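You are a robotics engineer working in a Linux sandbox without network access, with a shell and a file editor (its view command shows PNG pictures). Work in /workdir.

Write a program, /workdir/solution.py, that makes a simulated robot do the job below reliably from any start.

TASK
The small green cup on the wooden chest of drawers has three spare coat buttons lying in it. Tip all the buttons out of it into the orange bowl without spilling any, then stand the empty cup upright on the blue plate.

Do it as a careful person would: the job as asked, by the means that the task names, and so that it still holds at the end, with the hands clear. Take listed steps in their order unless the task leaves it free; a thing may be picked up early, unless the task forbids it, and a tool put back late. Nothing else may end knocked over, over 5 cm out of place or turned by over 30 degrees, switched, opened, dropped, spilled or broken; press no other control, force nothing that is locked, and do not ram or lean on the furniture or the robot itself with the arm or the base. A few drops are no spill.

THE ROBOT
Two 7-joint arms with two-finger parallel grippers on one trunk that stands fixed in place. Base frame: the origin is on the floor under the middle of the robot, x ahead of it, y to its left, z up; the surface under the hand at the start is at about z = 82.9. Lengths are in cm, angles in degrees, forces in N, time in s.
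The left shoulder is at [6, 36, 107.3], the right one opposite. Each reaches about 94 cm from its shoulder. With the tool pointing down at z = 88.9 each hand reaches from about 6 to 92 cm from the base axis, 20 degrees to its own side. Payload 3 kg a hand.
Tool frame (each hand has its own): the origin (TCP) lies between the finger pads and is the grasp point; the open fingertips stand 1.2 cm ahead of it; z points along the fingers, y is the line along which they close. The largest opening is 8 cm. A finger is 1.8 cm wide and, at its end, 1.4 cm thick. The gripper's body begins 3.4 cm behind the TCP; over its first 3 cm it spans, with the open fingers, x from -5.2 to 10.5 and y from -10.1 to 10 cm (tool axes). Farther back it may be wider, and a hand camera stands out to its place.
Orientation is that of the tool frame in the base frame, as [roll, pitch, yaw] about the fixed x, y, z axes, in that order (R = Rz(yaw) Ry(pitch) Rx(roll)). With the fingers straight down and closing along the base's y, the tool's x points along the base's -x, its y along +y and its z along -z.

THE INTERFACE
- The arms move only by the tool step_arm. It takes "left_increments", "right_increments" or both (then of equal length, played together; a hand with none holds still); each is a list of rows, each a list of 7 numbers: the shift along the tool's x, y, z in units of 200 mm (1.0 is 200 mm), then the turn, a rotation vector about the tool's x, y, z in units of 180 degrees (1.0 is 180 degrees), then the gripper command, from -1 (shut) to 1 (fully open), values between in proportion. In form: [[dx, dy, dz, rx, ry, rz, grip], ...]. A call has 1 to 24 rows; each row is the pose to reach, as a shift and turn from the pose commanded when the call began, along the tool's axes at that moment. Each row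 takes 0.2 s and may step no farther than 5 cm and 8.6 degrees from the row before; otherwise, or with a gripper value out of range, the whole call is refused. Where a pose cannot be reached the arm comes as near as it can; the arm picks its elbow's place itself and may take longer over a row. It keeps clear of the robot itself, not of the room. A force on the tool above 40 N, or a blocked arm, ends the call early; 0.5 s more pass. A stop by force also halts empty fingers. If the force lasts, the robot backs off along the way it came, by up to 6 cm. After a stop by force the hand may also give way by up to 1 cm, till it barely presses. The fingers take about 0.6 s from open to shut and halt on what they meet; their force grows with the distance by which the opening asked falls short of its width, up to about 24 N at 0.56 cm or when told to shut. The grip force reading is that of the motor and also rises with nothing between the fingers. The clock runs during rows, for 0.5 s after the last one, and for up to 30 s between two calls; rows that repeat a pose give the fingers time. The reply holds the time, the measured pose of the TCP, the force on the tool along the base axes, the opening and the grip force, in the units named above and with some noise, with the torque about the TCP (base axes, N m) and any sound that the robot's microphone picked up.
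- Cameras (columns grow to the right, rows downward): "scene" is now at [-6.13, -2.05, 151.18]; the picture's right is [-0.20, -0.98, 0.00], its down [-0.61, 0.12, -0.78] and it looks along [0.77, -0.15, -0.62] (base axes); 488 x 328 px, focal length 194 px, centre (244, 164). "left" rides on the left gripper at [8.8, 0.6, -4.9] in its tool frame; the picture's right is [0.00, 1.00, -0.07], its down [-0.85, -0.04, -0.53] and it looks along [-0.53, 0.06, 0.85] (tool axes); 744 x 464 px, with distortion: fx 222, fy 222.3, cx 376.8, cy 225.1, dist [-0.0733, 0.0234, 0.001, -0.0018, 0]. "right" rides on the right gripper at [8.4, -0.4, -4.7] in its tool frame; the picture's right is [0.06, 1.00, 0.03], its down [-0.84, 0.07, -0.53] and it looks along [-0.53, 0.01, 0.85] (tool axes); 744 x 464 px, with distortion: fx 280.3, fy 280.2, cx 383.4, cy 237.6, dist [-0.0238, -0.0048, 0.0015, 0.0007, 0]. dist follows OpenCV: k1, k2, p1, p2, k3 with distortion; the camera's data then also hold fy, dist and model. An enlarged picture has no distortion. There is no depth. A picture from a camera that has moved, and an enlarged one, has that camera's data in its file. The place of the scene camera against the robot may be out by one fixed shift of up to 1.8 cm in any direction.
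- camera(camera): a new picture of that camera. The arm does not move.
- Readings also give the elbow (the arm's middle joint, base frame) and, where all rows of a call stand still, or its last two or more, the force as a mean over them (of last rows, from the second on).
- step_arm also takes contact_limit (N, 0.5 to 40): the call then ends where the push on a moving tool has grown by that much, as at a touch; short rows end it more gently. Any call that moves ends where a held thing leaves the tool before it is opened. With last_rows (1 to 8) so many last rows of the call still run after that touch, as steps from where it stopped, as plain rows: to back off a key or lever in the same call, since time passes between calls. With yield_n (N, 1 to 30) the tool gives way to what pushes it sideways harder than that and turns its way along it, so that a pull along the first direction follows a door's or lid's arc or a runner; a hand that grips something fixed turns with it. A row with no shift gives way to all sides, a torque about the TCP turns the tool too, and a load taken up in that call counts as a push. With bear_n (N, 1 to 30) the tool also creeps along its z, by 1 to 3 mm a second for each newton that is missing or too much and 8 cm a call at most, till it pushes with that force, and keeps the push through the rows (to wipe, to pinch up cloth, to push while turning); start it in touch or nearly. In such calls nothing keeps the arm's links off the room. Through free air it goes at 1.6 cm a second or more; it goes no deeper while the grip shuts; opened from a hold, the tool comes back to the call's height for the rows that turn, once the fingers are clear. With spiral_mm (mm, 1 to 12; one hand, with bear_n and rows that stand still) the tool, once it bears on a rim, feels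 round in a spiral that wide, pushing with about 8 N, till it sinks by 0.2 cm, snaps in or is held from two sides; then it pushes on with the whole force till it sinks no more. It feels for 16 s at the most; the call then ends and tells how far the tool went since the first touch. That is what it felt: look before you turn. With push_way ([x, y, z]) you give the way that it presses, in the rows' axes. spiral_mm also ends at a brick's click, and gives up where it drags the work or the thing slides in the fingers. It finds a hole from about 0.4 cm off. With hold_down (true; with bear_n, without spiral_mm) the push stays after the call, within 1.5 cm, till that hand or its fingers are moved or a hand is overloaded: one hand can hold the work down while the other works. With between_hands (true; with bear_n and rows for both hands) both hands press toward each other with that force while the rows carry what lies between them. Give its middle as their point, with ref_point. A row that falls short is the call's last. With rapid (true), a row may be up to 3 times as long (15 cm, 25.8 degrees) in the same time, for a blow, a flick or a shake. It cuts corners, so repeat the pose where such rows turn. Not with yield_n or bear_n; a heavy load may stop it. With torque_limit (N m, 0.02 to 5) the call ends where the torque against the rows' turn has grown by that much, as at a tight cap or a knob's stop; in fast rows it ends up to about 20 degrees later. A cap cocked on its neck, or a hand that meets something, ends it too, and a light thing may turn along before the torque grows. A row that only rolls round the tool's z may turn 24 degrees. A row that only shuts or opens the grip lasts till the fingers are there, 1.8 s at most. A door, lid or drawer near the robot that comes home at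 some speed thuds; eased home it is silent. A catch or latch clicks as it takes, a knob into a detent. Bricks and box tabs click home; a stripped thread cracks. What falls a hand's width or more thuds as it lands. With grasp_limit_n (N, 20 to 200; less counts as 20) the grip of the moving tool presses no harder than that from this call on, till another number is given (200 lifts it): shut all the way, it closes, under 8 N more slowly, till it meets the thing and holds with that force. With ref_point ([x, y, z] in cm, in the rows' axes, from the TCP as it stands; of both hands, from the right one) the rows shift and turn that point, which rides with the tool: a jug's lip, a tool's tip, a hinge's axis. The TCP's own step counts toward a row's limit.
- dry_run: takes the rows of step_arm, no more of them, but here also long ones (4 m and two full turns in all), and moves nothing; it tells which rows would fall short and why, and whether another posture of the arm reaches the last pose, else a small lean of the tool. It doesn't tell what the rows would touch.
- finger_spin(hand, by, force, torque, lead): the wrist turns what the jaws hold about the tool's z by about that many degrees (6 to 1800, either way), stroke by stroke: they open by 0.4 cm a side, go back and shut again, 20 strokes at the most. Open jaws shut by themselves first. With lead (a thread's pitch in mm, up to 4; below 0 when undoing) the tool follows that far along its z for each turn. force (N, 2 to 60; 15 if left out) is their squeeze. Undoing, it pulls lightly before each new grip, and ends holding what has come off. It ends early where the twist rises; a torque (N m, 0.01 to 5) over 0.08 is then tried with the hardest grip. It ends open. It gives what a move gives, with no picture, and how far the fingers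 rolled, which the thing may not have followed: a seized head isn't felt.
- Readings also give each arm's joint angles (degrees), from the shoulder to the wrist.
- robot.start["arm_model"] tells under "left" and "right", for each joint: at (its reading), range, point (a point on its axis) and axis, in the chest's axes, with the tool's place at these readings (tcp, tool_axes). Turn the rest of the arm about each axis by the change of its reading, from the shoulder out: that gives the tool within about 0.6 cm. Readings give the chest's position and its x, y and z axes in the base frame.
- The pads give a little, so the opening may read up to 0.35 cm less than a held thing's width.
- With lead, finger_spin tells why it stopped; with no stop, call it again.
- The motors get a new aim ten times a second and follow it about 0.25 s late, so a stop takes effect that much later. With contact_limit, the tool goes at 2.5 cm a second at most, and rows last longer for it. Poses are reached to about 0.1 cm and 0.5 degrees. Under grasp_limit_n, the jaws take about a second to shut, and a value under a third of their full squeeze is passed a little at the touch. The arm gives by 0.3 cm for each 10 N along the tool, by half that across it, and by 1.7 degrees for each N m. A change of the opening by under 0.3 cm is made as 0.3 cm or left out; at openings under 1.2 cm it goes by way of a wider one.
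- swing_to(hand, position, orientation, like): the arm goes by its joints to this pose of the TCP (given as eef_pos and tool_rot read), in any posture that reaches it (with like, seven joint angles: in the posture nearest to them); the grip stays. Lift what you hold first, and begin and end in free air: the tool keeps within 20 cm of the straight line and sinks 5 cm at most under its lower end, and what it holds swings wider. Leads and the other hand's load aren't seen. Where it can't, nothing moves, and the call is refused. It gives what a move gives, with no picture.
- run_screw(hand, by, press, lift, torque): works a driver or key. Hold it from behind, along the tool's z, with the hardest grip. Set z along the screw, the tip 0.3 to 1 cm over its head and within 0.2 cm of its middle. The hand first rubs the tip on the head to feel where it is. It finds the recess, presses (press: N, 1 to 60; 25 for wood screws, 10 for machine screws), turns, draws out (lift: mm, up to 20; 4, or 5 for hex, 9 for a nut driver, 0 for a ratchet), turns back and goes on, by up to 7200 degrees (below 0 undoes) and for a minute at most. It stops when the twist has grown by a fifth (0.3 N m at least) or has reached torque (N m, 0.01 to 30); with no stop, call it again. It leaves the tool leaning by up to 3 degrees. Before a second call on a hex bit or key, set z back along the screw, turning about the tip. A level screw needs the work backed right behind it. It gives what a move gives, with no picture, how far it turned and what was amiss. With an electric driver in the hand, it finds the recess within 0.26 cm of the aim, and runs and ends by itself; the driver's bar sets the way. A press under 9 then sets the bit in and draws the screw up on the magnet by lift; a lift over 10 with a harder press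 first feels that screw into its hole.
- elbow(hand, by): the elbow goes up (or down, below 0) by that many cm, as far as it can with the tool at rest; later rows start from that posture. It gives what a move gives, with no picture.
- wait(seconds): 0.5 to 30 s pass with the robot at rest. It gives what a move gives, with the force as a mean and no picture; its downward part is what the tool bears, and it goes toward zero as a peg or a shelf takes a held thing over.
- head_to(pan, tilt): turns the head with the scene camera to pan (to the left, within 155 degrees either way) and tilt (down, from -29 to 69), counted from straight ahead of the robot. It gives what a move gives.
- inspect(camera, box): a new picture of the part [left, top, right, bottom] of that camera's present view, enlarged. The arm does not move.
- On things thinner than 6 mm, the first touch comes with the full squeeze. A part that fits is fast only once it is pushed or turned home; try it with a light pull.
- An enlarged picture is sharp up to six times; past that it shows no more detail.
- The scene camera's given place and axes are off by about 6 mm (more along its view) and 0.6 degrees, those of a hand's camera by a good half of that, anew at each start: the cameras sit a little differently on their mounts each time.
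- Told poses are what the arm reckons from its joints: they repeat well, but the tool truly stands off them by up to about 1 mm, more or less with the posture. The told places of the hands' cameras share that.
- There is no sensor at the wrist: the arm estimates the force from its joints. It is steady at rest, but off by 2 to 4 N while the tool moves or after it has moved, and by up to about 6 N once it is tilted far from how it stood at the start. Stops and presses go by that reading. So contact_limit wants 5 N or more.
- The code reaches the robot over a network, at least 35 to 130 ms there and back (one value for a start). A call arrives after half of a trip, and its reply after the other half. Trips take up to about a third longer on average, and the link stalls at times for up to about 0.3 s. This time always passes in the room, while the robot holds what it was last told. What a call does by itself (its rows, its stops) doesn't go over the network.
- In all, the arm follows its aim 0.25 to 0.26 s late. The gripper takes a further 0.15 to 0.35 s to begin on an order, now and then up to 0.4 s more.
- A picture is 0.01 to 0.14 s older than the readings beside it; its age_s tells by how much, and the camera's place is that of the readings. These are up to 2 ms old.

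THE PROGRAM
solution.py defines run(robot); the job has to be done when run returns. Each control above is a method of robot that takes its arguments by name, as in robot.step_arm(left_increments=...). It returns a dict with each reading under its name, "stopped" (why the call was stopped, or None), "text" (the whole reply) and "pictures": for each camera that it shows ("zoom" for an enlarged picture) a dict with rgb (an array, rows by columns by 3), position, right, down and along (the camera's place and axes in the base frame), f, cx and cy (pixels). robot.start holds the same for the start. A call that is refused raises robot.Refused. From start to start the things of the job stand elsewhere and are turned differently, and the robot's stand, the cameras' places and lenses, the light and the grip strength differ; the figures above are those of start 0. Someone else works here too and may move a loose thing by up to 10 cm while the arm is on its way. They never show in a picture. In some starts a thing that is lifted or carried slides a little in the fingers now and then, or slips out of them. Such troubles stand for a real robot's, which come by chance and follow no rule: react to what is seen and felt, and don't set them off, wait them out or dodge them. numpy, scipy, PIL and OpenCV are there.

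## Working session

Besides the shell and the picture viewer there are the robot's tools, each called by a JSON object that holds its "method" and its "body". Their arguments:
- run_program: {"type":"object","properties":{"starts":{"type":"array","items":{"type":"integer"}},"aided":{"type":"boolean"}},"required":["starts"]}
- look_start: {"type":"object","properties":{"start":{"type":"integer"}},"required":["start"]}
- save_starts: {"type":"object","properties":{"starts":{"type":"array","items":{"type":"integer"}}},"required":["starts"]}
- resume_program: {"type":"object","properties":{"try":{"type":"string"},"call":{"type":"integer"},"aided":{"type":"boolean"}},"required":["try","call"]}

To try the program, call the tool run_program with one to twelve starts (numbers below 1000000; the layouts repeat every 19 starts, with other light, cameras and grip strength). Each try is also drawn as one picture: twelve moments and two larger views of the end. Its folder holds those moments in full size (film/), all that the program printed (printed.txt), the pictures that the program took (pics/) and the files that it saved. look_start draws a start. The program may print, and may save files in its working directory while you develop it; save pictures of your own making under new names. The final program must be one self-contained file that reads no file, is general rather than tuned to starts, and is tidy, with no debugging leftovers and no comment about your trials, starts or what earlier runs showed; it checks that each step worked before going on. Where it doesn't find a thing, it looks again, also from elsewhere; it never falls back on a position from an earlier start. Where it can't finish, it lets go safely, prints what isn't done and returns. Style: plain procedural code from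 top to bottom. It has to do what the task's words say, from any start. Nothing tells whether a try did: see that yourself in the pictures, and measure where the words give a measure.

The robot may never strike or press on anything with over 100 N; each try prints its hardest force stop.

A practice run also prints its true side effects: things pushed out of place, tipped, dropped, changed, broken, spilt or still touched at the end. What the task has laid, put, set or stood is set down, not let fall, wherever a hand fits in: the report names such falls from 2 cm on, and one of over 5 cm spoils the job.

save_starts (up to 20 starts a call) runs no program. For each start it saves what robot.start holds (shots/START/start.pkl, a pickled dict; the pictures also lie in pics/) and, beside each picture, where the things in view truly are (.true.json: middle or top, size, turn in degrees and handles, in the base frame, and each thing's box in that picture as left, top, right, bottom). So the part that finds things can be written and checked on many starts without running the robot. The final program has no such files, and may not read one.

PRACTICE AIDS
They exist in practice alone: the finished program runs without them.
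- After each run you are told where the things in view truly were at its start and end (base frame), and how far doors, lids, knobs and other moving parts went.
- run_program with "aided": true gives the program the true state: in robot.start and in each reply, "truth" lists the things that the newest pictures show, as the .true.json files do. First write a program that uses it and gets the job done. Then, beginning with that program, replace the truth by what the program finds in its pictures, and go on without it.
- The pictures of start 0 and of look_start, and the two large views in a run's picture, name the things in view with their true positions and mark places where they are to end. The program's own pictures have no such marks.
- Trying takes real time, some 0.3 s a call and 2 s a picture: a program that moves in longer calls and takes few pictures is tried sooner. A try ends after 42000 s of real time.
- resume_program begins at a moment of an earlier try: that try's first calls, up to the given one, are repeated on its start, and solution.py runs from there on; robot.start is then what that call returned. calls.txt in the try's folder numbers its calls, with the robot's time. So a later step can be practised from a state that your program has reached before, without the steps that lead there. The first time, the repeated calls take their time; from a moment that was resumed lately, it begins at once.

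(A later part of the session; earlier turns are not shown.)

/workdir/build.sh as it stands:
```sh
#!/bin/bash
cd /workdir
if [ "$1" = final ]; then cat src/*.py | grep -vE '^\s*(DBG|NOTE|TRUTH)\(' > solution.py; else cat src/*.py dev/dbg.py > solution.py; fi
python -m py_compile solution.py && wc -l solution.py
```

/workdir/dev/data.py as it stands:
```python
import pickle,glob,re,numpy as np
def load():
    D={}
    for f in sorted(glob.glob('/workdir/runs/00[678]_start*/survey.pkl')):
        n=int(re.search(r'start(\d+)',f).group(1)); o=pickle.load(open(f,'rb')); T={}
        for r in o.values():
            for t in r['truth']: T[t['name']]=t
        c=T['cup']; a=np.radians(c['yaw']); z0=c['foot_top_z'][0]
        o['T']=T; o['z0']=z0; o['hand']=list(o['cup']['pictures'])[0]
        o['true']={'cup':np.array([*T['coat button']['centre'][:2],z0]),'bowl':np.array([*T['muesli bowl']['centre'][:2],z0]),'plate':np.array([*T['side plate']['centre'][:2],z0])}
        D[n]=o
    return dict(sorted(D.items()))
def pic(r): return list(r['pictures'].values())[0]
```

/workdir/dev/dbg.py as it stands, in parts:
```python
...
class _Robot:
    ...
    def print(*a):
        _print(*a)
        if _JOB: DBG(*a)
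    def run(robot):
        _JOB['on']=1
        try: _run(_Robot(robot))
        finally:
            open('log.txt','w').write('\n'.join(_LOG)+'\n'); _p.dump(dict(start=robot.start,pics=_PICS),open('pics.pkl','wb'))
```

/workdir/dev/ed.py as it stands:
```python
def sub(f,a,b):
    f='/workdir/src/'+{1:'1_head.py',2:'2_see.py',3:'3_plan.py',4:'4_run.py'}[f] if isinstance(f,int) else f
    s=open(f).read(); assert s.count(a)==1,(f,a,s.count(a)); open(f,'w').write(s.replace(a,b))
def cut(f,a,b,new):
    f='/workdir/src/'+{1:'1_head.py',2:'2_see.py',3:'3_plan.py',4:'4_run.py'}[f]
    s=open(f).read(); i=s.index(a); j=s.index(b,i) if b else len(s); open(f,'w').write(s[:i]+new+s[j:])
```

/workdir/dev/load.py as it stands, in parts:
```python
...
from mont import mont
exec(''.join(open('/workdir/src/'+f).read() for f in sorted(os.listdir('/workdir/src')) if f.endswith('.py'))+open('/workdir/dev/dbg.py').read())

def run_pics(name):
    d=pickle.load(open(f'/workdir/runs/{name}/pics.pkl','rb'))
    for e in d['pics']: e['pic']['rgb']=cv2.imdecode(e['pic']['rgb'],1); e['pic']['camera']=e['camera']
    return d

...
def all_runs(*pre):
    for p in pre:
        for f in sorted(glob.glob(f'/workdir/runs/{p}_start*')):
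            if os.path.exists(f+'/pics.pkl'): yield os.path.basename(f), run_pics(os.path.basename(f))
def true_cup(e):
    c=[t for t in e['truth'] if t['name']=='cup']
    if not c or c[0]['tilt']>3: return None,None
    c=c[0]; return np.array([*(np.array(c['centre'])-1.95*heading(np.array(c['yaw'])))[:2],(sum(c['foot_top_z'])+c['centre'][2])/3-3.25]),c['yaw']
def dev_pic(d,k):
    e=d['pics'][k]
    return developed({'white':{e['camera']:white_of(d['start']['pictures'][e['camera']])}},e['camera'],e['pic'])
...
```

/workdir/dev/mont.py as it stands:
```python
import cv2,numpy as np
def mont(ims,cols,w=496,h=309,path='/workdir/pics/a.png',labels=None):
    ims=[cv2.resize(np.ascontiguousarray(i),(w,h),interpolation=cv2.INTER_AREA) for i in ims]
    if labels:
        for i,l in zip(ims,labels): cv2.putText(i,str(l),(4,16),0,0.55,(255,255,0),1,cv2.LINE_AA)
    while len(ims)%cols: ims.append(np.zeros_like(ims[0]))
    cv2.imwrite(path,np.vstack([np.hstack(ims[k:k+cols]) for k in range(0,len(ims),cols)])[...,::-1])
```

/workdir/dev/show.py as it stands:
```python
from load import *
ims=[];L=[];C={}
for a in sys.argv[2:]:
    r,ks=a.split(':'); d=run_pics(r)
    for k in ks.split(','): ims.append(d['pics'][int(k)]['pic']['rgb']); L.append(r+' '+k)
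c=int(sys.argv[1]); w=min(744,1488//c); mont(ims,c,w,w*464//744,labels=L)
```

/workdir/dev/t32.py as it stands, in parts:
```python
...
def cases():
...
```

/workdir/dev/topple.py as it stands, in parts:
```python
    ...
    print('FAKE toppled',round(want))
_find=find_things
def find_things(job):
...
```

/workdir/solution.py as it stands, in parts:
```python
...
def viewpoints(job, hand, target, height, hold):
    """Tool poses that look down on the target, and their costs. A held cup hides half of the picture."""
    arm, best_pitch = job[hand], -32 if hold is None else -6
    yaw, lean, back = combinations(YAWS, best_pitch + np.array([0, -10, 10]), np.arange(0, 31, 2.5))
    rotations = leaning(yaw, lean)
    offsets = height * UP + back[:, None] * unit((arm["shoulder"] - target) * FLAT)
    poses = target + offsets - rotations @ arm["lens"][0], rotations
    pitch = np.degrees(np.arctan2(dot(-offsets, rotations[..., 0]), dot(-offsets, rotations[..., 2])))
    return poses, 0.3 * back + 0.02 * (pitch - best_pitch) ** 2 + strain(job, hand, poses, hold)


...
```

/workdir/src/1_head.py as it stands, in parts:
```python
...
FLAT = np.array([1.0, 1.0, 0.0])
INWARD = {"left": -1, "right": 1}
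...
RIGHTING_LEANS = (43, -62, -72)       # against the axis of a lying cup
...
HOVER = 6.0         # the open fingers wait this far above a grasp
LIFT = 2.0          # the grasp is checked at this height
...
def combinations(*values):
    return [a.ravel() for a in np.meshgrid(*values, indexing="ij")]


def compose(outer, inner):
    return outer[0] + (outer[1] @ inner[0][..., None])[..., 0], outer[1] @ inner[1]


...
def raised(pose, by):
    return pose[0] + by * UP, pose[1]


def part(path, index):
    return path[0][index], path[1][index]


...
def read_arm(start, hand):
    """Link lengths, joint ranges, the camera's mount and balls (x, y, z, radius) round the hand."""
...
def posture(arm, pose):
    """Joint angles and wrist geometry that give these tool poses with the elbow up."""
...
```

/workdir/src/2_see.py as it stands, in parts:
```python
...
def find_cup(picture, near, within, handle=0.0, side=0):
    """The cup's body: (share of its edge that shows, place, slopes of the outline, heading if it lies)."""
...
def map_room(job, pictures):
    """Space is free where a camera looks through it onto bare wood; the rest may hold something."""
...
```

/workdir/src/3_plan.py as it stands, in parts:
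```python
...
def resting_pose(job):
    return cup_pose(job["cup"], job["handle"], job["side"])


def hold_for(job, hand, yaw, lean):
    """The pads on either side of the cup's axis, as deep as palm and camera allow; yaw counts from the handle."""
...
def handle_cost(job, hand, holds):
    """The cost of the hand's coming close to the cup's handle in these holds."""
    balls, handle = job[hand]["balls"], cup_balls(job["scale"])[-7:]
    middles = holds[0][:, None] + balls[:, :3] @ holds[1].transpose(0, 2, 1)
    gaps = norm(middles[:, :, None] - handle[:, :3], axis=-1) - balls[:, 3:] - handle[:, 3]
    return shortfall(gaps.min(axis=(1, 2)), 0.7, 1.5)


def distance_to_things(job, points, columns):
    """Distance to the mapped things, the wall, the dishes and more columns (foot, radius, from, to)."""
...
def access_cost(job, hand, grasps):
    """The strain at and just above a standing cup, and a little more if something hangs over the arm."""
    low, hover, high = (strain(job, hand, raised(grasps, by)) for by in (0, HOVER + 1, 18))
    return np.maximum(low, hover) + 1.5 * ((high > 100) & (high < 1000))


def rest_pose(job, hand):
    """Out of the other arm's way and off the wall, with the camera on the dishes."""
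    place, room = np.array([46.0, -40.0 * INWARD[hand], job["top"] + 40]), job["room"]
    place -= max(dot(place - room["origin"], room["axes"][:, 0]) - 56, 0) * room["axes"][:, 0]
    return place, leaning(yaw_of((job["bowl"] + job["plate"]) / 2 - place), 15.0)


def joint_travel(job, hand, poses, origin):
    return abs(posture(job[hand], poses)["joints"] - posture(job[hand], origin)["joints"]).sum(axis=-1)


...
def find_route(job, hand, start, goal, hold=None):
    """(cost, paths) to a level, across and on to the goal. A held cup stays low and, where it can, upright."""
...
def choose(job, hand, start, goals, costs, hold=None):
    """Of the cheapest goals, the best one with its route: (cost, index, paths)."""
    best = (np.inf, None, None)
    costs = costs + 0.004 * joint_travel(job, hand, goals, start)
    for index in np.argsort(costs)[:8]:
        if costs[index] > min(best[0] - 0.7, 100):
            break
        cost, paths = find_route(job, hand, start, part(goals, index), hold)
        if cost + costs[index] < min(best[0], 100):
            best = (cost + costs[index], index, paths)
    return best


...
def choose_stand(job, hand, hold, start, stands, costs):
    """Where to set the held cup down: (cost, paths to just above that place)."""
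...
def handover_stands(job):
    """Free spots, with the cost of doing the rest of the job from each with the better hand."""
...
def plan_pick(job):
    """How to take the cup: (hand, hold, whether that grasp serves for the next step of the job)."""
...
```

```bash
cd /workdir/dev; cat > t33.py <<'E'
from t32 import *
def why(job):
    yaw,lean=combinations(np.arange(0,360,7.5),RIGHTING_LEANS); best=[]
    for hand in INWARD:
        holds=hold_for(job,hand,yaw,lean); g=compose(resting_pose(job),holds); hc=handle_cost(job,hand,holds); c=hc+1.5*access_cost(job,hand,g)
        i=c.argmin(); best.append((c[i],hand,i,part(g,i),hc[i],part(holds,i)))
    c,hand,i,g,hc,hold=min(best,key=lambda b:b[0]); arm=job[hand]; st=posture(arm,g); B=arm['balls']; m=g[0]+B[:,:3]@g[1].T
    d=distance_to_things(job,m,[])-B[:,3]; t=2.5*(m[:,2]-job['top']-B[:,3]); k=d.argmin()
    nod=distance_to_things(dict(job,bowl=job['bowl']+500*FLAT,plate=job['plate']+500*FLAT),m,[])-B[:,3]
    extra=''
    if c<100: extra=('route',find_route(job,hand,rest_pose(job,hand),raised(g,HOVER))[0],'stand',choose_stand(job,hand,hold,raised(g,LIFT),*handover_stands(job))[0])
    return int(c),hand,yaw[i],lean[i],'hc',round(hc),'slack',round(float(st['slack']),1),st['joints'][4:].round(),'thing',round(d[k],1),'dish' if nod[k]>d[k]+.01 else 'map',B[k,:3].round(),'table',round(t.min(),1),extra
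for i,(lay,job) in enumerate(cases()):
    if i in (3,4,5,7,10,12,13,17,20,23,26,28,29,35,36,38,41,42,44,45,46,49,51): print(i,*why(job))
d=run_pics('032_start6033'); ks=[k for k,e in enumerate(d['pics']) if 'examine_cup' in e['stack']]
job=dict(d['pics'][ks[1]+1]['job'],views=[],side=-1,handle=75.3,handovers=0,tried={h:[] for h in INWARD}); job.update({h:read_arm(d['start'],h) for h in INWARD})
map_room(job,[dev_pic(d,i) for i in range(ks[1]-9,ks[1]) if d['pics'][i]['kind']=='camera' and d['pics'][i]['camera']!='scene'])
print(job['cup'],*why(job)); job['views']=[]; pickle.dump(job,open('/tmp/j6033.pkl','wb'))
E
python t33.py
```

```text
3 263 left 217.5 -72 hc 0 slack 1.3 [  34.   78. -176.] thing 0.7 map [11. -0. -6.] table -0.8 
4 482 right 150.0 -72 hc 0 slack 2.1 [  48.   40. -147.] thing -3.6 dish [ 0.  7. -7.] table -2.1 
5 428 right 210.0 -72 hc 0 slack 5.4 [ -47.   62. -180.] thing -2.9 map [10. -0. -7.] table -2.1 
7 174 left 112.5 -72 hc 170 slack 6.8 [ 22.  54. -97.] thing 0.9 map [  0.   7. -10.] table 4.9 
10 363 left 240.0 -62 hc 4 slack 3.3 [  21.   83. -154.] thing -2.1 map [10.  0. -7.] table 3.6 
12 261 left 217.5 -72 hc 0 slack 1.7 [  38.   67. -164.] thing 5.6 map [  0.  -6. -12.] table -0.8 
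13 361 left 150.0 -72 hc 0 slack 8.6 [ -58.   42. -189.] thing -0.5 map [10. -0. -7.] table -2.1 
17 286 left 60.0 43 hc 4 slack 4.6 [40. 86. 38.] thing -1.1 map [ 1.  9. -5.] table 3.6 
20 169 right 120.0 -72 hc 4 slack 13.9 [  0.  21. -22.] thing 0.4 map [-1.  6. -5.] table 3.6 
23 634 left 127.5 -62 hc 0 slack 19.0 [ 57.  30. -73.] thing -5.5 map [  0.   0. -14.] table 2.1 
26 277 left 240.0 -72 hc 4 slack 16.1 [-15.  19.   6.] thing -0.9 dish [ 1. -9. -5.] table 3.6 
28 316 left 52.5 43 hc 0 slack 2.9 [36. 95. 24.] thing -1.5 map [ 1.  9. -5.] table 2.1 
29 284 left 135.0 -72 hc 0 slack 2.3 [  -8.   92. -144.] thing -1.1 map [-1. -9. -5.] table 0.6 
35 290 right 127.5 -72 hc 0 slack 1.8 [  25.   60. -123.] thing -1.2 dish [10. -0. -6.] table 2.1 
36 319 left 37.5 43 hc 0 slack 1.2 [47. 92. 18.] thing -1.5 map [ 1.  9. -5.] table -0.8 
38 503 right 90.0 -72 hc 337 slack 9.7 [ -37.   54. -195.] thing 0.9 map [10. -0. -7.] table 0.4 
41 499 left 157.5 -72 hc 0 slack 3.6 [  -1.  108. -109.] thing -3.8 map [  0.  -7. -10.] table -3.2 
42 573 right 277.5 -62 hc 296 slack 1.3 [ 28.  24. -90.] thing 6.6 map [ 0. -5.  0.] table -1.0 
44 266 left 217.5 -62 hc 0 slack 8.3 [  62.   20. -133.] thing -0.8 map [ 1.  9. -5.] table -0.8 
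45 240 left 105.0 -72 hc 237 slack 1.3 [  4.  45. -35.] thing 2.1 map [  0.   7. -10.] table 3.4 
46 663 left 262.5 43 hc 291 slack 4.7 [62. 65. 24.] thing -1.7 map [-1. -9. -5.] table -1.0 
49 230 left 255.0 -72 hc 226 slack 10.9 [ 24.  55. -91.] thing 0.9 map [ 1. -9. -5.] table 3.4 
51 312 left 112.5 -72 hc 157 slack 2.6 [ 20.  61. -94.] thing 0.5 map [  0.   7. -10.] table 4.9 
[ 63.19 -28.56  83.54] 1 right 127.5 -72 hc 0 slack 15.8 [  21.   60. -179.] thing 1.7 dish [ 0. -5.  0.] table 2.1 ('route', 1.6633455672707371, 'stand', inf)
```

```bash
cd /workdir/dev; cat > t34.py <<'E'
from load import *
job=pickle.load(open('/tmp/j6033.pkl','rb')); hand='right'
hold=hold_for(job,hand,127.5,np.array(-72)); start=raised(compose(resting_pose(job),hold),LIFT)
stands,costs=handover_stands(job); print(len(costs),(costs<100).sum(),job['right']['range'])
goals=compose(stands,hold); acc=access_cost(job,hand,goals)
c=costs+acc+0.02*norm(goals[0]-start[0],axis=1)+0.004*joint_travel(job,hand,goals,start); rank=np.argsort(np.argsort(costs))
print(posture(job[hand],start)['joints'].round(),(c<100).sum())
for i in np.argsort(c)[:30]:
    g=raised(part(goals,i),4)
    print(rank[i],round(c[i],1),stands[0][i].round(),posture(job[hand],g)['joints'].round(),round(find_route(job,hand,start,g,hold)[0],1))
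E
python t34.py
```

```text
2712 2181 [[-164.  164.]
 [ -99.   99.]
 [-164.  164.]
 [   6.  174.]
 [-164.  164.]
 [ -33.  179.]
 [-209.  119.]]
[   2.   29.    0.  104.   21.   62. -178.] 502
3 12.6 [ 64. -32.  84.] [-15.  28.   0. 115.  73.  80.  38.] 870.1
1 12.7 [ 64. -32.  84.] [-13.  22.   0. 124.  87.  70.  36.] 964.1
19 12.7 [ 67. -36.  84.] [-17.  32.   0. 107.  71.  83.  41.] 850.8
2 12.7 [ 64. -32.  84.] [-10.  17.   0. 132. 104.  60.  32.] 1103.9
29 12.7 [ 64. -35.  84.] [-18.  29.   0. 113.  71.  82.  38.] 856.9
21 12.7 [ 67. -36.  84.] [-16.  26.   0. 117.  84.  72.  39.] 933.4
136 12.8 [ 64. -32.  84.] [-15.  34.   0. 103.  61.  91.  39.] 807.5
26 12.8 [ 64. -35.  84.] [-17.  22.   0. 123.  84.  72.  36.] 942.5
20 12.8 [ 67. -36.  84.] [-13.  21.   0. 125. 100.  62.  35.] 1060.6
0 12.8 [ 70. -39.  84.] [-18.  31.   0. 109.  81.  74.  42.] 905.6
24 12.8 [ 67. -39.  84.] [-19.  27.   0. 116.  81.  74.  39.] 913.9
4 12.8 [ 64. -32.  84.] [ -6.  13.   0. 136. 124.  52.  26.] 1223.2
27 12.8 [ 64. -35.  84.] [-14.  17.   0. 131. 101.  62.  33.] 1071.1
46 12.8 [ 67. -39.  84.] [-20.  34.   0. 104.  69.  85.  41.] 839.2
23 12.8 [ 67. -39.  84.] [-16.  22.   0. 124.  97.  63.  36.] 1031.0
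79 12.9 [ 64. -38.  84.] [-21.  30.   0. 111.  68.  84.  38.] 844.4
80 12.9 [ 64. -38.  84.] [-20.  24.   0. 121.  81.  74.  37.] 921.6
15 12.9 [ 67. -42.  84.] [-22.  28.   0. 113.  79.  76.  40.] 895.2
18 12.9 [ 67. -42.  84.] [-20.  23.   0. 123.  94.  65.  37.] 1005.6
215 12.9 [ 70. -39.  84.] [  10.   24.    0.  120. -102.   59.  -37.] 0.7
25 12.9 [ 64. -35.  84.] [ -9.  14.   0. 136. 120.  54.  27.] 1223.5
78 12.9 [ 64. -38.  84.] [-17.  18.   0. 130.  97.  64.  34.] 1041.3
70 12.9 [ 64. -41.  84.] [-23.  25.   0. 119.  79.  76.  37.] 901.7
22 12.9 [ 67. -39.  84.] [-12.  18.   0. 130. 116.  54.  30.] 1207.7
7 12.9 [ 67. -45.  84.] [-25.  30.   0. 111.  76.  78.  40.] 878.7
188 13.0 [ 73. -42.  84.] [   6.   27.    0.  115. -105.   57.  -38.] 0.7
5 13.0 [ 67. -45.  84.] [-23.  24.   0. 121.  91.  67.  37.] 981.2
144 13.0 [ 64. -41.  84.] [-24.  31.   0. 108.  66.  87.  38.] 832.5
93 13.0 [ 70. -42.  84.] [-19.  26.   0. 117.  94.  65.  39.] 995.1
204 13.0 [ 70. -42.  84.] [   6.   23.    0.  121. -105.   58.  -36.] 0.7
```

```bash
cd /workdir/dev; python - <<'E'
from ed import *
sub(3,'''    for index in np.argsort(costs)[:8]:
        if costs[index] > min(best[0] - 0.7, 100):
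            break
        cost, paths = find_route(job, hand, start, part(goals, index), hold)
        if cost + costs[index] < min(best[0], 100):
            best = (cost + costs[index], index, paths)
    return best
''','''    ranks = costs.copy()
    for _ in range(8):
        index = ranks.argmin()
        if ranks[index] > min(best[0] - 0.7, 100):
            break
        cost, paths = find_route(job, hand, start, part(goals, index), hold)
        if cost >= 100:    # goals like this one are likely blocked too
            ranks += 2.0 * (joint_travel(job, hand, goals, part(goals, index)) < 90)
        elif cost + costs[index] < min(best[0], 100):
            best = (cost + costs[index], index, paths)
        ranks[index] = np.inf
    return best
''')
E
cat > t35.py <<'E'
from load import *
job=pickle.load(open('/tmp/j6033.pkl','rb')); plan_pick(job)
R=[]
for name,d in all_runs('028','027'):
    for k,e in enumerate(d['pics']):
        if e['kind']=='inspect' and 'count_arrivals' not in e['stack'] and true_cup(e)[0] is not None:
            p=dev_pic(d,k); R.append([find_cup(p,e['job']['cup'],13)[0],max(find_cup(p,e['job']['cup'],13,y,1)[0] for y in range(0,180,30))])
R=np.array(R); print(len(R),np.sort(R[:,0])[:5],np.sort(R[:,1])[-8:])
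E
python t35.py; cd ..; ./build.sh; grep -n "" runs/027_start5000/calls.txt | sed -n 18,30p
```

```text
plan right yaw -232.5 lean -72.0 direct False cost 15.08
65 [0.92 0.93 0.93 0.93 0.93] [0.6  0.61 0.61 0.61 0.61 0.66 0.68 0.76]
1321 solution.py
18:18 29.2 s step_arm
19:19 29.3 s camera
20:20 31.0 s step_arm
21:21 31.1 s camera
22:22 32.9 s swing_to
23:23 35.2 s step_arm
24:24 38.1 s swing_to
25:25 38.1 s camera
26:26 38.2 s camera
27:27 38.3 s camera
28:28 42.4 s swing_to
29:29 43.8 s swing_to
30:30 45.5 s swing_to
```

{"method": "resume_program", "body": {"try": "029_start7003", "call": 30, "aided": true}}

```text
start 7003: the program crashed; ended at 52 s after 0 calls; force stops 0; side effects: hall cup tipped; picture: runs/033_start7003/film.png
truly, at the start (base frame, cm): cup middle [69.0, 14.9, 85.4], turned 79.0 degrees; muesli bowl middle [92.7, -3.9, 85.2], turned -40.0 degrees; coat button middle [68.6, 13.0, 84.0], turned 59.0 degrees; side plate middle [70.6, -30.2, 83.3], turned -45.0 degrees; hand cream bottle middle [71.3, 25.0, 87.4], turned -133.0 degrees; hall table lamp middle [90.0, -58.0, 114.7], turned 178.0 degrees
truly, at the end (base frame, cm): cup middle [65.9, 18.5, 84.5], turned 37.0 degrees; muesli bowl middle [92.7, -3.9, 85.2], turned -40.0 degrees; coat button middle [63.8, 18.0, 83.1], turned 142.0 degrees; side plate middle [70.6, -30.2, 83.3], turned -45.0 degrees
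truly, parts that move: top left pine drawer slides from 0 (shut) to 314 (open) mm: 0 at the start, 0 to 0 on the way, 0 at the end
Traceback (most recent call last):
  File "solution.py", line 1319, in run
    try: _run(_Robot(robot))
         ~~~~^^^^^^^^^^^^^^^
  File "solution.py", line 1257, in run
    job.update({hand: read_arm(robot.start, hand) for hand in INWARD})
                      ~~~~~~~~^^^^^^^^^^^^^^^^^^^
  File "solution.py", line 125, in read_arm
    model, camera = start["arm_model"][hand], start["pictures"][hand]
                                              ~~~~~~~~~~~~~~~~~^^^^^^
KeyError: 'left'
```

```bash
cd /workdir; python - <<'E'
import sys; sys.path.insert(0,'dev')
from ed import *
sub('/workdir/dev/dbg.py',"        _JOB['on']=1\n","        _JOB['on']=1\n        for c in('left','right','scene'):\n            if c not in robot.start['pictures']: robot.start['pictures'][c]=robot.camera(camera=c)['pictures'][c]\n")
E
./build.sh
```

```text
1323 solution.py
```

{"method": "resume_program", "body": {"try": "029_start7003", "call": 30, "aided": true}}

```text
start 7003: the program ran to its end; ended at 264 s after 132 calls; force stops 0; side effects: none; picture: runs/034_start7003/film.png
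truly, at the start (base frame, cm): cup middle [69.0, 14.9, 85.4], turned 79.0 degrees; muesli bowl middle [92.7, -3.9, 85.2], turned -40.0 degrees; coat button middle [68.6, 13.0, 84.0], turned 59.0 degrees; side plate middle [70.6, -30.2, 83.3], turned -45.0 degrees; hand cream bottle middle [71.3, 25.0, 87.4], turned -133.0 degrees; hall table lamp middle [90.0, -58.0, 114.7], turned 178.0 degrees
truly, at the end (base frame, cm): cup middle [72.3, -29.6, 85.9], turned 42.0 degrees; muesli bowl middle [92.7, -3.9, 85.2], turned -40.0 degrees; side plate middle [70.6, -30.2, 83.3], turned -45.0 degrees
truly, parts that move: top left pine drawer slides from 0 (shut) to 314 (open) mm: 0 at the start, 0 to 0 on the way, 0 at the end; top right pine drawer slides from 0 (shut) to 314 (open) mm: 0 at the start, 0 to 0 on the way, 0 at the end
Trouble: no clear way to take the cup and go on with it
Done: all 3 buttons lie in the bowl.
Done: the cup stands upright on the plate.
```

{"method": "resume_program", "body": {"try": "027_start5000", "call": 24, "aided": true}}

```text
start 5000: the program ran to its end; ended at 325 s after 200 calls; force stops 0; side effects: none; picture: runs/035_start5000/film.png
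truly, at the start (base frame, cm): cup middle [82.3, 13.4, 84.8], turned 86.0 degrees; muesli bowl middle [80.7, -1.6, 84.6], turned -98.0 degrees; side plate middle [86.2, -23.1, 82.7], turned -15.0 degrees; earphone case middle [66.0, 36.1, 82.5], turned 175.0 degrees; hand cream bottle middle [74.6, 34.4, 86.2], turned -160.0 degrees
truly, at the end (base frame, cm): cup middle [86.8, -24.6, 85.3], turned -62.0 degrees; muesli bowl middle [80.6, -1.7, 84.6], turned -98.0 degrees; coat button middle [82.8, -1.8, 82.4], turned 141.0 degrees; coat button middle [81.5, -3.9, 82.4], turned -65.0 degrees; side plate middle [86.2, -23.1, 82.7], turned -15.0 degrees; earphone case middle [66.0, 36.1, 82.5], turned 175.0 degrees
truly, parts that move: top left pine drawer slides from 0 (shut) to 314 (open) mm: 0 at the start, 0 to 0 on the way, 0 at the end; top right pine drawer slides from 0 (shut) to 314 (open) mm: 47.6 at the start, 47.6 to 47.6 on the way, 47.6 at the end
Trouble: the cup is not between the fingers
Trouble: the cup has slid in the fingers
Done: all 3 buttons lie in the bowl.
Done: the cup stands upright on the plate.
```

```bash
cd /workdir; python dev/summ.py 034 035 | cut -c1-900; grep -E " lying" runs/03[45]*/log.txt | grep -v FAKE
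```

```text
034_start7003 dq 10.0 <FAKE lying survey [-0.1   0.11  0.17] handle 36.92 37.0 side 1.0 tilt 90.0 89> <Trouble: no clear way to take the cup and go on with it> <FAKE lying survey [-0.17  0.26  0.11] handle 37.52 37.0 side 1.0 tilt 90.0 89> 
    L y52.5 l43.0 c39.01 <FAKE lying hover [-0.03  0.16 -0.02] handle 37.53 37.0 side 1.0 tilt 90.0 89> s-0.03 <FAKE lying held [0.03 0.14 0.02] handle 37.53 37.0 side 1.0 tilt 89.83 89> s-0.21 <FAKE lying held [-0.03 -0.15 -0.16] handle 37.53 -29.0 side 1.0 tilt 0.15 1> touch-0.15 
    R y22.5 l43.0 c19.07 hov[-0.29 0.1 0.51] s-0.01 s0.01 <REFUSED> <REFUSED> <buttons 3> s0.11 touch0.54 <buttons 3>
035_start5000 dq 5.0 <FAKE lying survey [-0.07  0.07 -0.24] handle 48.96 48.0 side 1.0 tilt 90.0 89> 
    L y-127.5 l-72.0 c16.67 <FAKE lying hover [ 0.01  0.13 -0.4 ] handle 49.39 48.0 side 1.0 tilt 90.0 89> s0.45 <FAKE lying held [ 0.15 -0.35  1.27] handle 49.39 62.0 side 1.0 tilt 90.1 75> s-0. <FAKE lying held [ 0.   -0.34  3.06] handle 49.39 -30.0 side 1.0 tilt 0.23 8> <<stopped in row 1 (left hand): the held thing left the tool; the commanded pose i>> <Trouble: the cup is not between the fingers> 
    L y-45.0 l43.0 c10.42 hov[ 0.1 -0.04 -0.18] s0.17 s0.19 thud102 <buttons 1> <REFUSED> s0.19 <buttons 1> s0.13 touch0.01 <buttons 3> 
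    R y-180.0 l-50.0 c2.27 hov[ 0.09 -0.12 0.05] s-1.55 <Trouble: the cup has slid in the fingers> s-1.56 touch-0.34 <buttons 3> 
    R y-157.5 l-35.0 c2.66 hov[ 0.22 -0.09 -0.06] s-0.09 s0.21 touch0.46 <buttons 3>
runs/034_start7003/log.txt:  lying 0.83 37.78 0.53 0.2
runs/034_start7003/log.txt:  lying 0.83 37.88 0.53 0.22
runs/035_start5000/log.txt:  lying 0.83 48.4 0.5 0.15
```

```bash
cd /workdir; grep -n -A32 "^plan" runs/035_start5000/log.txt | head -44 | cut -c1-200; grep -E "pic .*(pour|update_hold|pick_up)|bowl for count|REFUSED" runs/035_start5000/log.txt | cut -c1-70 | head -26
```

```text
21:plan left yaw -127.5 lean -72.0 direct False cost 16.67
22-      t 58.9 l [75.32 15.05 90.74] w 7.98 0.0 F [-2.2 -1.6  0.1] q [ 17  34   0 103 -14  21 -15] dq 0.0 
23-      pic 7 camera left ['pick_up', 'handle_cup']
24-  cup sightings [(0.77, 0.08)]
25-FAKE lying hover [ 0.01  0.13 -0.4 ] handle 49.39 48.0 side 1.0 tilt 90.0 89
26-      t 61.0 l [75.43 15.15 89.33] w 7.98 0.1 F [ 0.6 -0.4  0.2] q [ 17  35  -1 103 -14  20 -14] dq 1.0 
27-      t 64.3 l [75.32 15.12 84.7 ] w 7.98 0.1 F [-0.8  0.7  1.9] q [ 18  40  -2 102 -15  16 -12] dq 3.0 
28-      t 66.1 l [75.34 15.09 84.72] w 6.2 25.3 F [-0.7  0.7  3. ] q [ 18  40  -2 102 -16  16 -12] dq 4.0 
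29-      pic 8 camera left ['pick_up', 'handle_cup']
30-held fit [(0.95, array([0.04, 0.23, 0.28])), (0.95, array([0.06, 0.25, 0.24])), (0.97, array([0.08, 0.27, 0.19])), (1.0, array([0.06, 0.29, 0.07]))]
31-      t 68.8 l [75.32 15.14 86.6 ] w 6.26 25.3 F [-0.8  0.   1.4] q [ 18  38  -2 103 -15  17 -13] dq 2.0 
32-      pic 9 camera left ['update_hold', 'check_hold']
33-held fit [(0.97, array([0.5 , 0.55, 0.45])), (0.9, array([0.53, 0.56, 0.4 ])), (0.83, array([0.53, 0.57, 0.37])), (0.74, array([0.55, 0.57, 0.33]))]
34-  slide [0.5  0.55 0.45]
35-FAKE lying held [ 0.15 -0.35  1.27] handle 49.39 62.0 side 1.0 tilt 90.1 75
36-  stand cost 11.72
37-      t 71.0 l [74.5  14.85 87.47] w 6.26 25.7 F [ 0.8 -0.5 -1.3] q [ 19  37   0 100 -45  29 -10] dq 0.0 
38-      t 72.5 l [73.35 14.41 88.68] w 6.26 25.7 F [ 0.3  1.1 -1.6] q [ 24  36   0 102 -75  42 -19] dq 0.0 
39-      t 74.2 l [71.84 13.93 90.31] w 6.26 0.0 F [-0.7 -1.1 -2.8] q [  27   33    0  111 -114   52  -35] dq 0.0 
40-      pic 10 camera left ['update_hold', 'set_down']
41-held fit [(0.16, array([-0.22,  0.13, -1.12])), (0.16, array([-0.2 ,  0.16, -1.04])), (0.19, array([ 0.04,  0.61, -0.29]))]
42-  slide [ 0.  0. -0.]
43-FAKE lying held [ 0.   -0.34  3.06] handle 49.39 -30.0 side 1.0 tilt 0.23 8
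44-      t 74.8 l [71.86 13.93 90.19] w 1.26 0.0 F [-0.8 -0.9 -2.6] q [  27   33    0  111 -114   52  -35] dq 0.0 stopped in row 1 (left hand): the held thing left the tool; the commanded pose is now 
45-Trouble: the cup is not between the fingers
46-      t 77.0 l [71.86 13.91 90.16] w 8.0 0.1 F [-0.9 -1.  -2.6] q [  27   33    0  111 -114   52  -35] dq 0.0 
47-      t 78.3 l [71.82 13.94 92.7 ] w 8.0 0.0 F [-0.9 -0.2 -1.6] q [  27   30    0  112 -112   51  -37] dq 0.0 
48-      t 81.4 l [ 52.05  42.68 115.32] w 8.0 0.0 F [-0.7 -1.8  0.5] q [ -2 -18  -1 127 -15  70 -62] dq 1.0 
49-      t 82.9 l [ 46.    39.97 121.23] w 8.0 0.1 F [ 0.4 -0.2 -1.7] q [-10 -33  -1 132  14  75 -69] dq 1.0 
50-      pic 11 camera left ['find_things', 'survey']
51-      pic 12 camera right ['find_things', 'survey']
52-      pic 13 camera scene ['find_things', 'survey']
53-  cup sightings [(1.0, 0.27), (0.88, 1.49)]
--
68:plan left yaw -45.0 lean 43.0 direct True cost 10.42
69-      t 105.3 l [72.59 14.83 92.96] w 8.0 0.1 F [-1.3 -1.4 -1.5] q [  11   30    2  104   62   41 -108] dq 2.0 
70-      pic 18 camera left ['pick_up', 'handle_cup']
71-  cup sightings [(0.9, 0.36)]
72-  err hover cup [ 0.1  -0.04 -0.18] 0.0 1.01 bowl [0.16 0.16] plate [-0.09 -0.07]
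73-      t 107.6 l [72.62 14.83 91.68] w 8.0 0.1 F [-2.1 -0.6  0.1] q [  10   32    2  103   62   42 -110] dq 2.0 
74-      t 111.0 l [72.74 14.83 86.88] w 8.0 0.0 F [-1.8 -1.9 -1. ] q [   9   37    4  101   65   39 -115] dq 4.0 
75-      t 112.8 l [72.7  14.78 86.86] w 6.28 26.5 F [-1.8 -0.2 -0.6] q [   9   37    4  101   64   40 -114] dq 4.0 
76-      pic 19 camera left ['pick_up', 'handle_cup']
77-held fit [(0.76, array([ 0.06, -0.13, -0.44])), (0.79, array([ 0.18, -0.27, -0.37])), (0.85, array([ 0.32, -0.41, -0.41])), (0.75, array([ 0.34, -0.44, -0.34]))]
      pic 7 camera left ['pick_up', 'handle_cup']
      pic 8 camera left ['pick_up', 'handle_cup']
      pic 9 camera left ['update_hold', 'check_hold']
      pic 10 camera left ['update_hold', 'set_down']
      pic 18 camera left ['pick_up', 'handle_cup']
      pic 19 camera left ['pick_up', 'handle_cup']
      pic 20 camera left ['update_hold', 'check_hold']
      pic 21 camera left ['update_hold', 'check_hold']
      pic 24 camera left ['look_from_above', 'pour']
  bowl for count 0.54 [0.3 0.  0. ]
      pic 25 inspect left ['count_arrivals', 'pour']
REFUSED
      pic 26 camera left ['update_hold', 'check_hold']
      pic 29 camera left ['look_from_above', 'pour']
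  bowl for count 0.54 [0.3 0.  0. ]
      pic 30 inspect left ['count_arrivals', 'pour']
      pic 31 camera left ['update_hold', 'set_down']
  bowl for count 1.0 [0. 0. 0.]
      pic 40 camera right ['pick_up', 'handle_cup']
      pic 41 camera right ['pick_up', 'handle_cup']
      pic 42 camera right ['update_hold', 'check_hold']
      pic 43 camera right ['update_hold', 'set_down']
  bowl for count 1.0 [0. 0. 0.]
      pic 52 camera right ['pick_up', 'handle_cup']
      pic 53 camera right ['pick_up', 'handle_cup']
      pic 54 camera right ['update_hold', 'check_hold']
```

```bash
cd /workdir/dev; python show.py 3 035_start5000:8,9,10,24,25,30
```

```text
(no output)
```

View /workdir/pics/a.png

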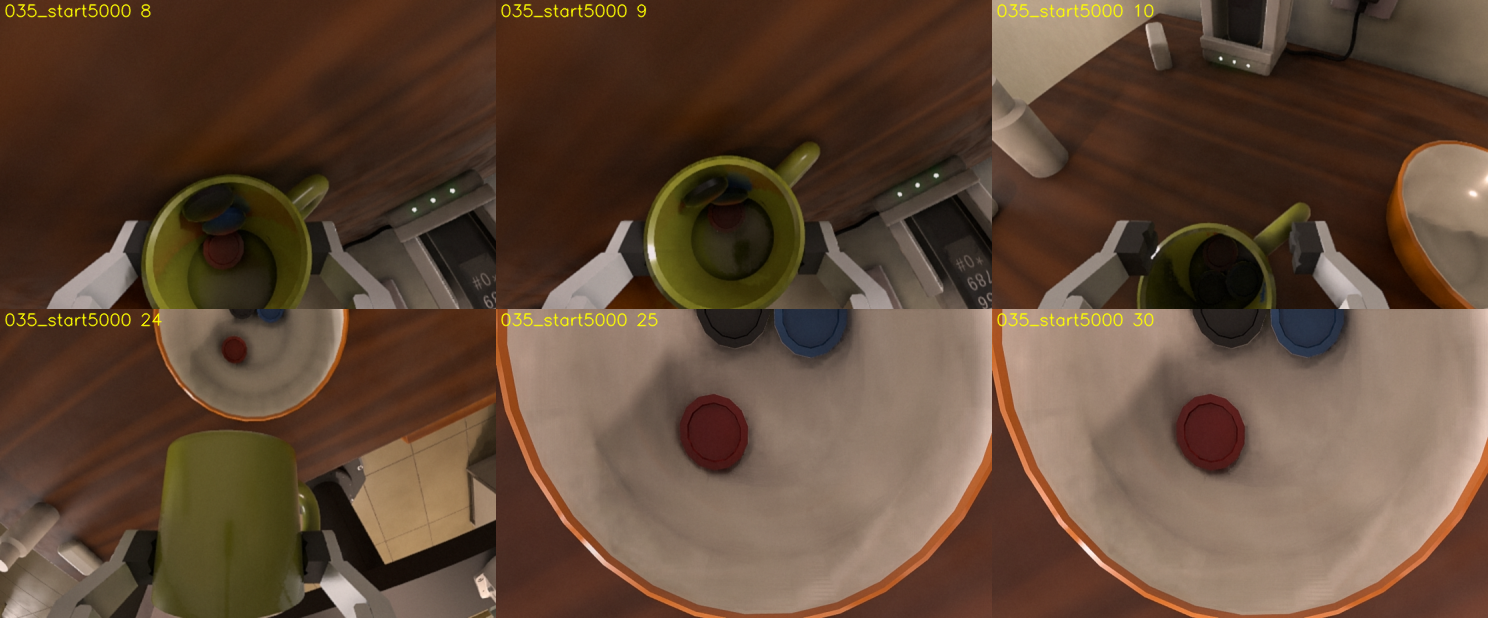

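```bash
cd /workdir/dev; python - <<'E'
from ed import *
sub(3,'''    arm, best_pitch = job[hand], -32 if hold is None else -6
''','''    arm, (best_pitch, leeway) = job[hand], (-32, 7.0) if hold is None else (-6, 3.5)
''')
sub(3,'''0.02 * (pitch - best_pitch) ** 2''','''((pitch - best_pitch) / leeway) ** 2''')
s=open('topple.py').read(); open('topple.py','w').write(s[:s.index('_find=find_things')])
E
cd ..; ./build.sh; cat dev/topple.py >> solution.py
```

```text
1323 solution.py
```

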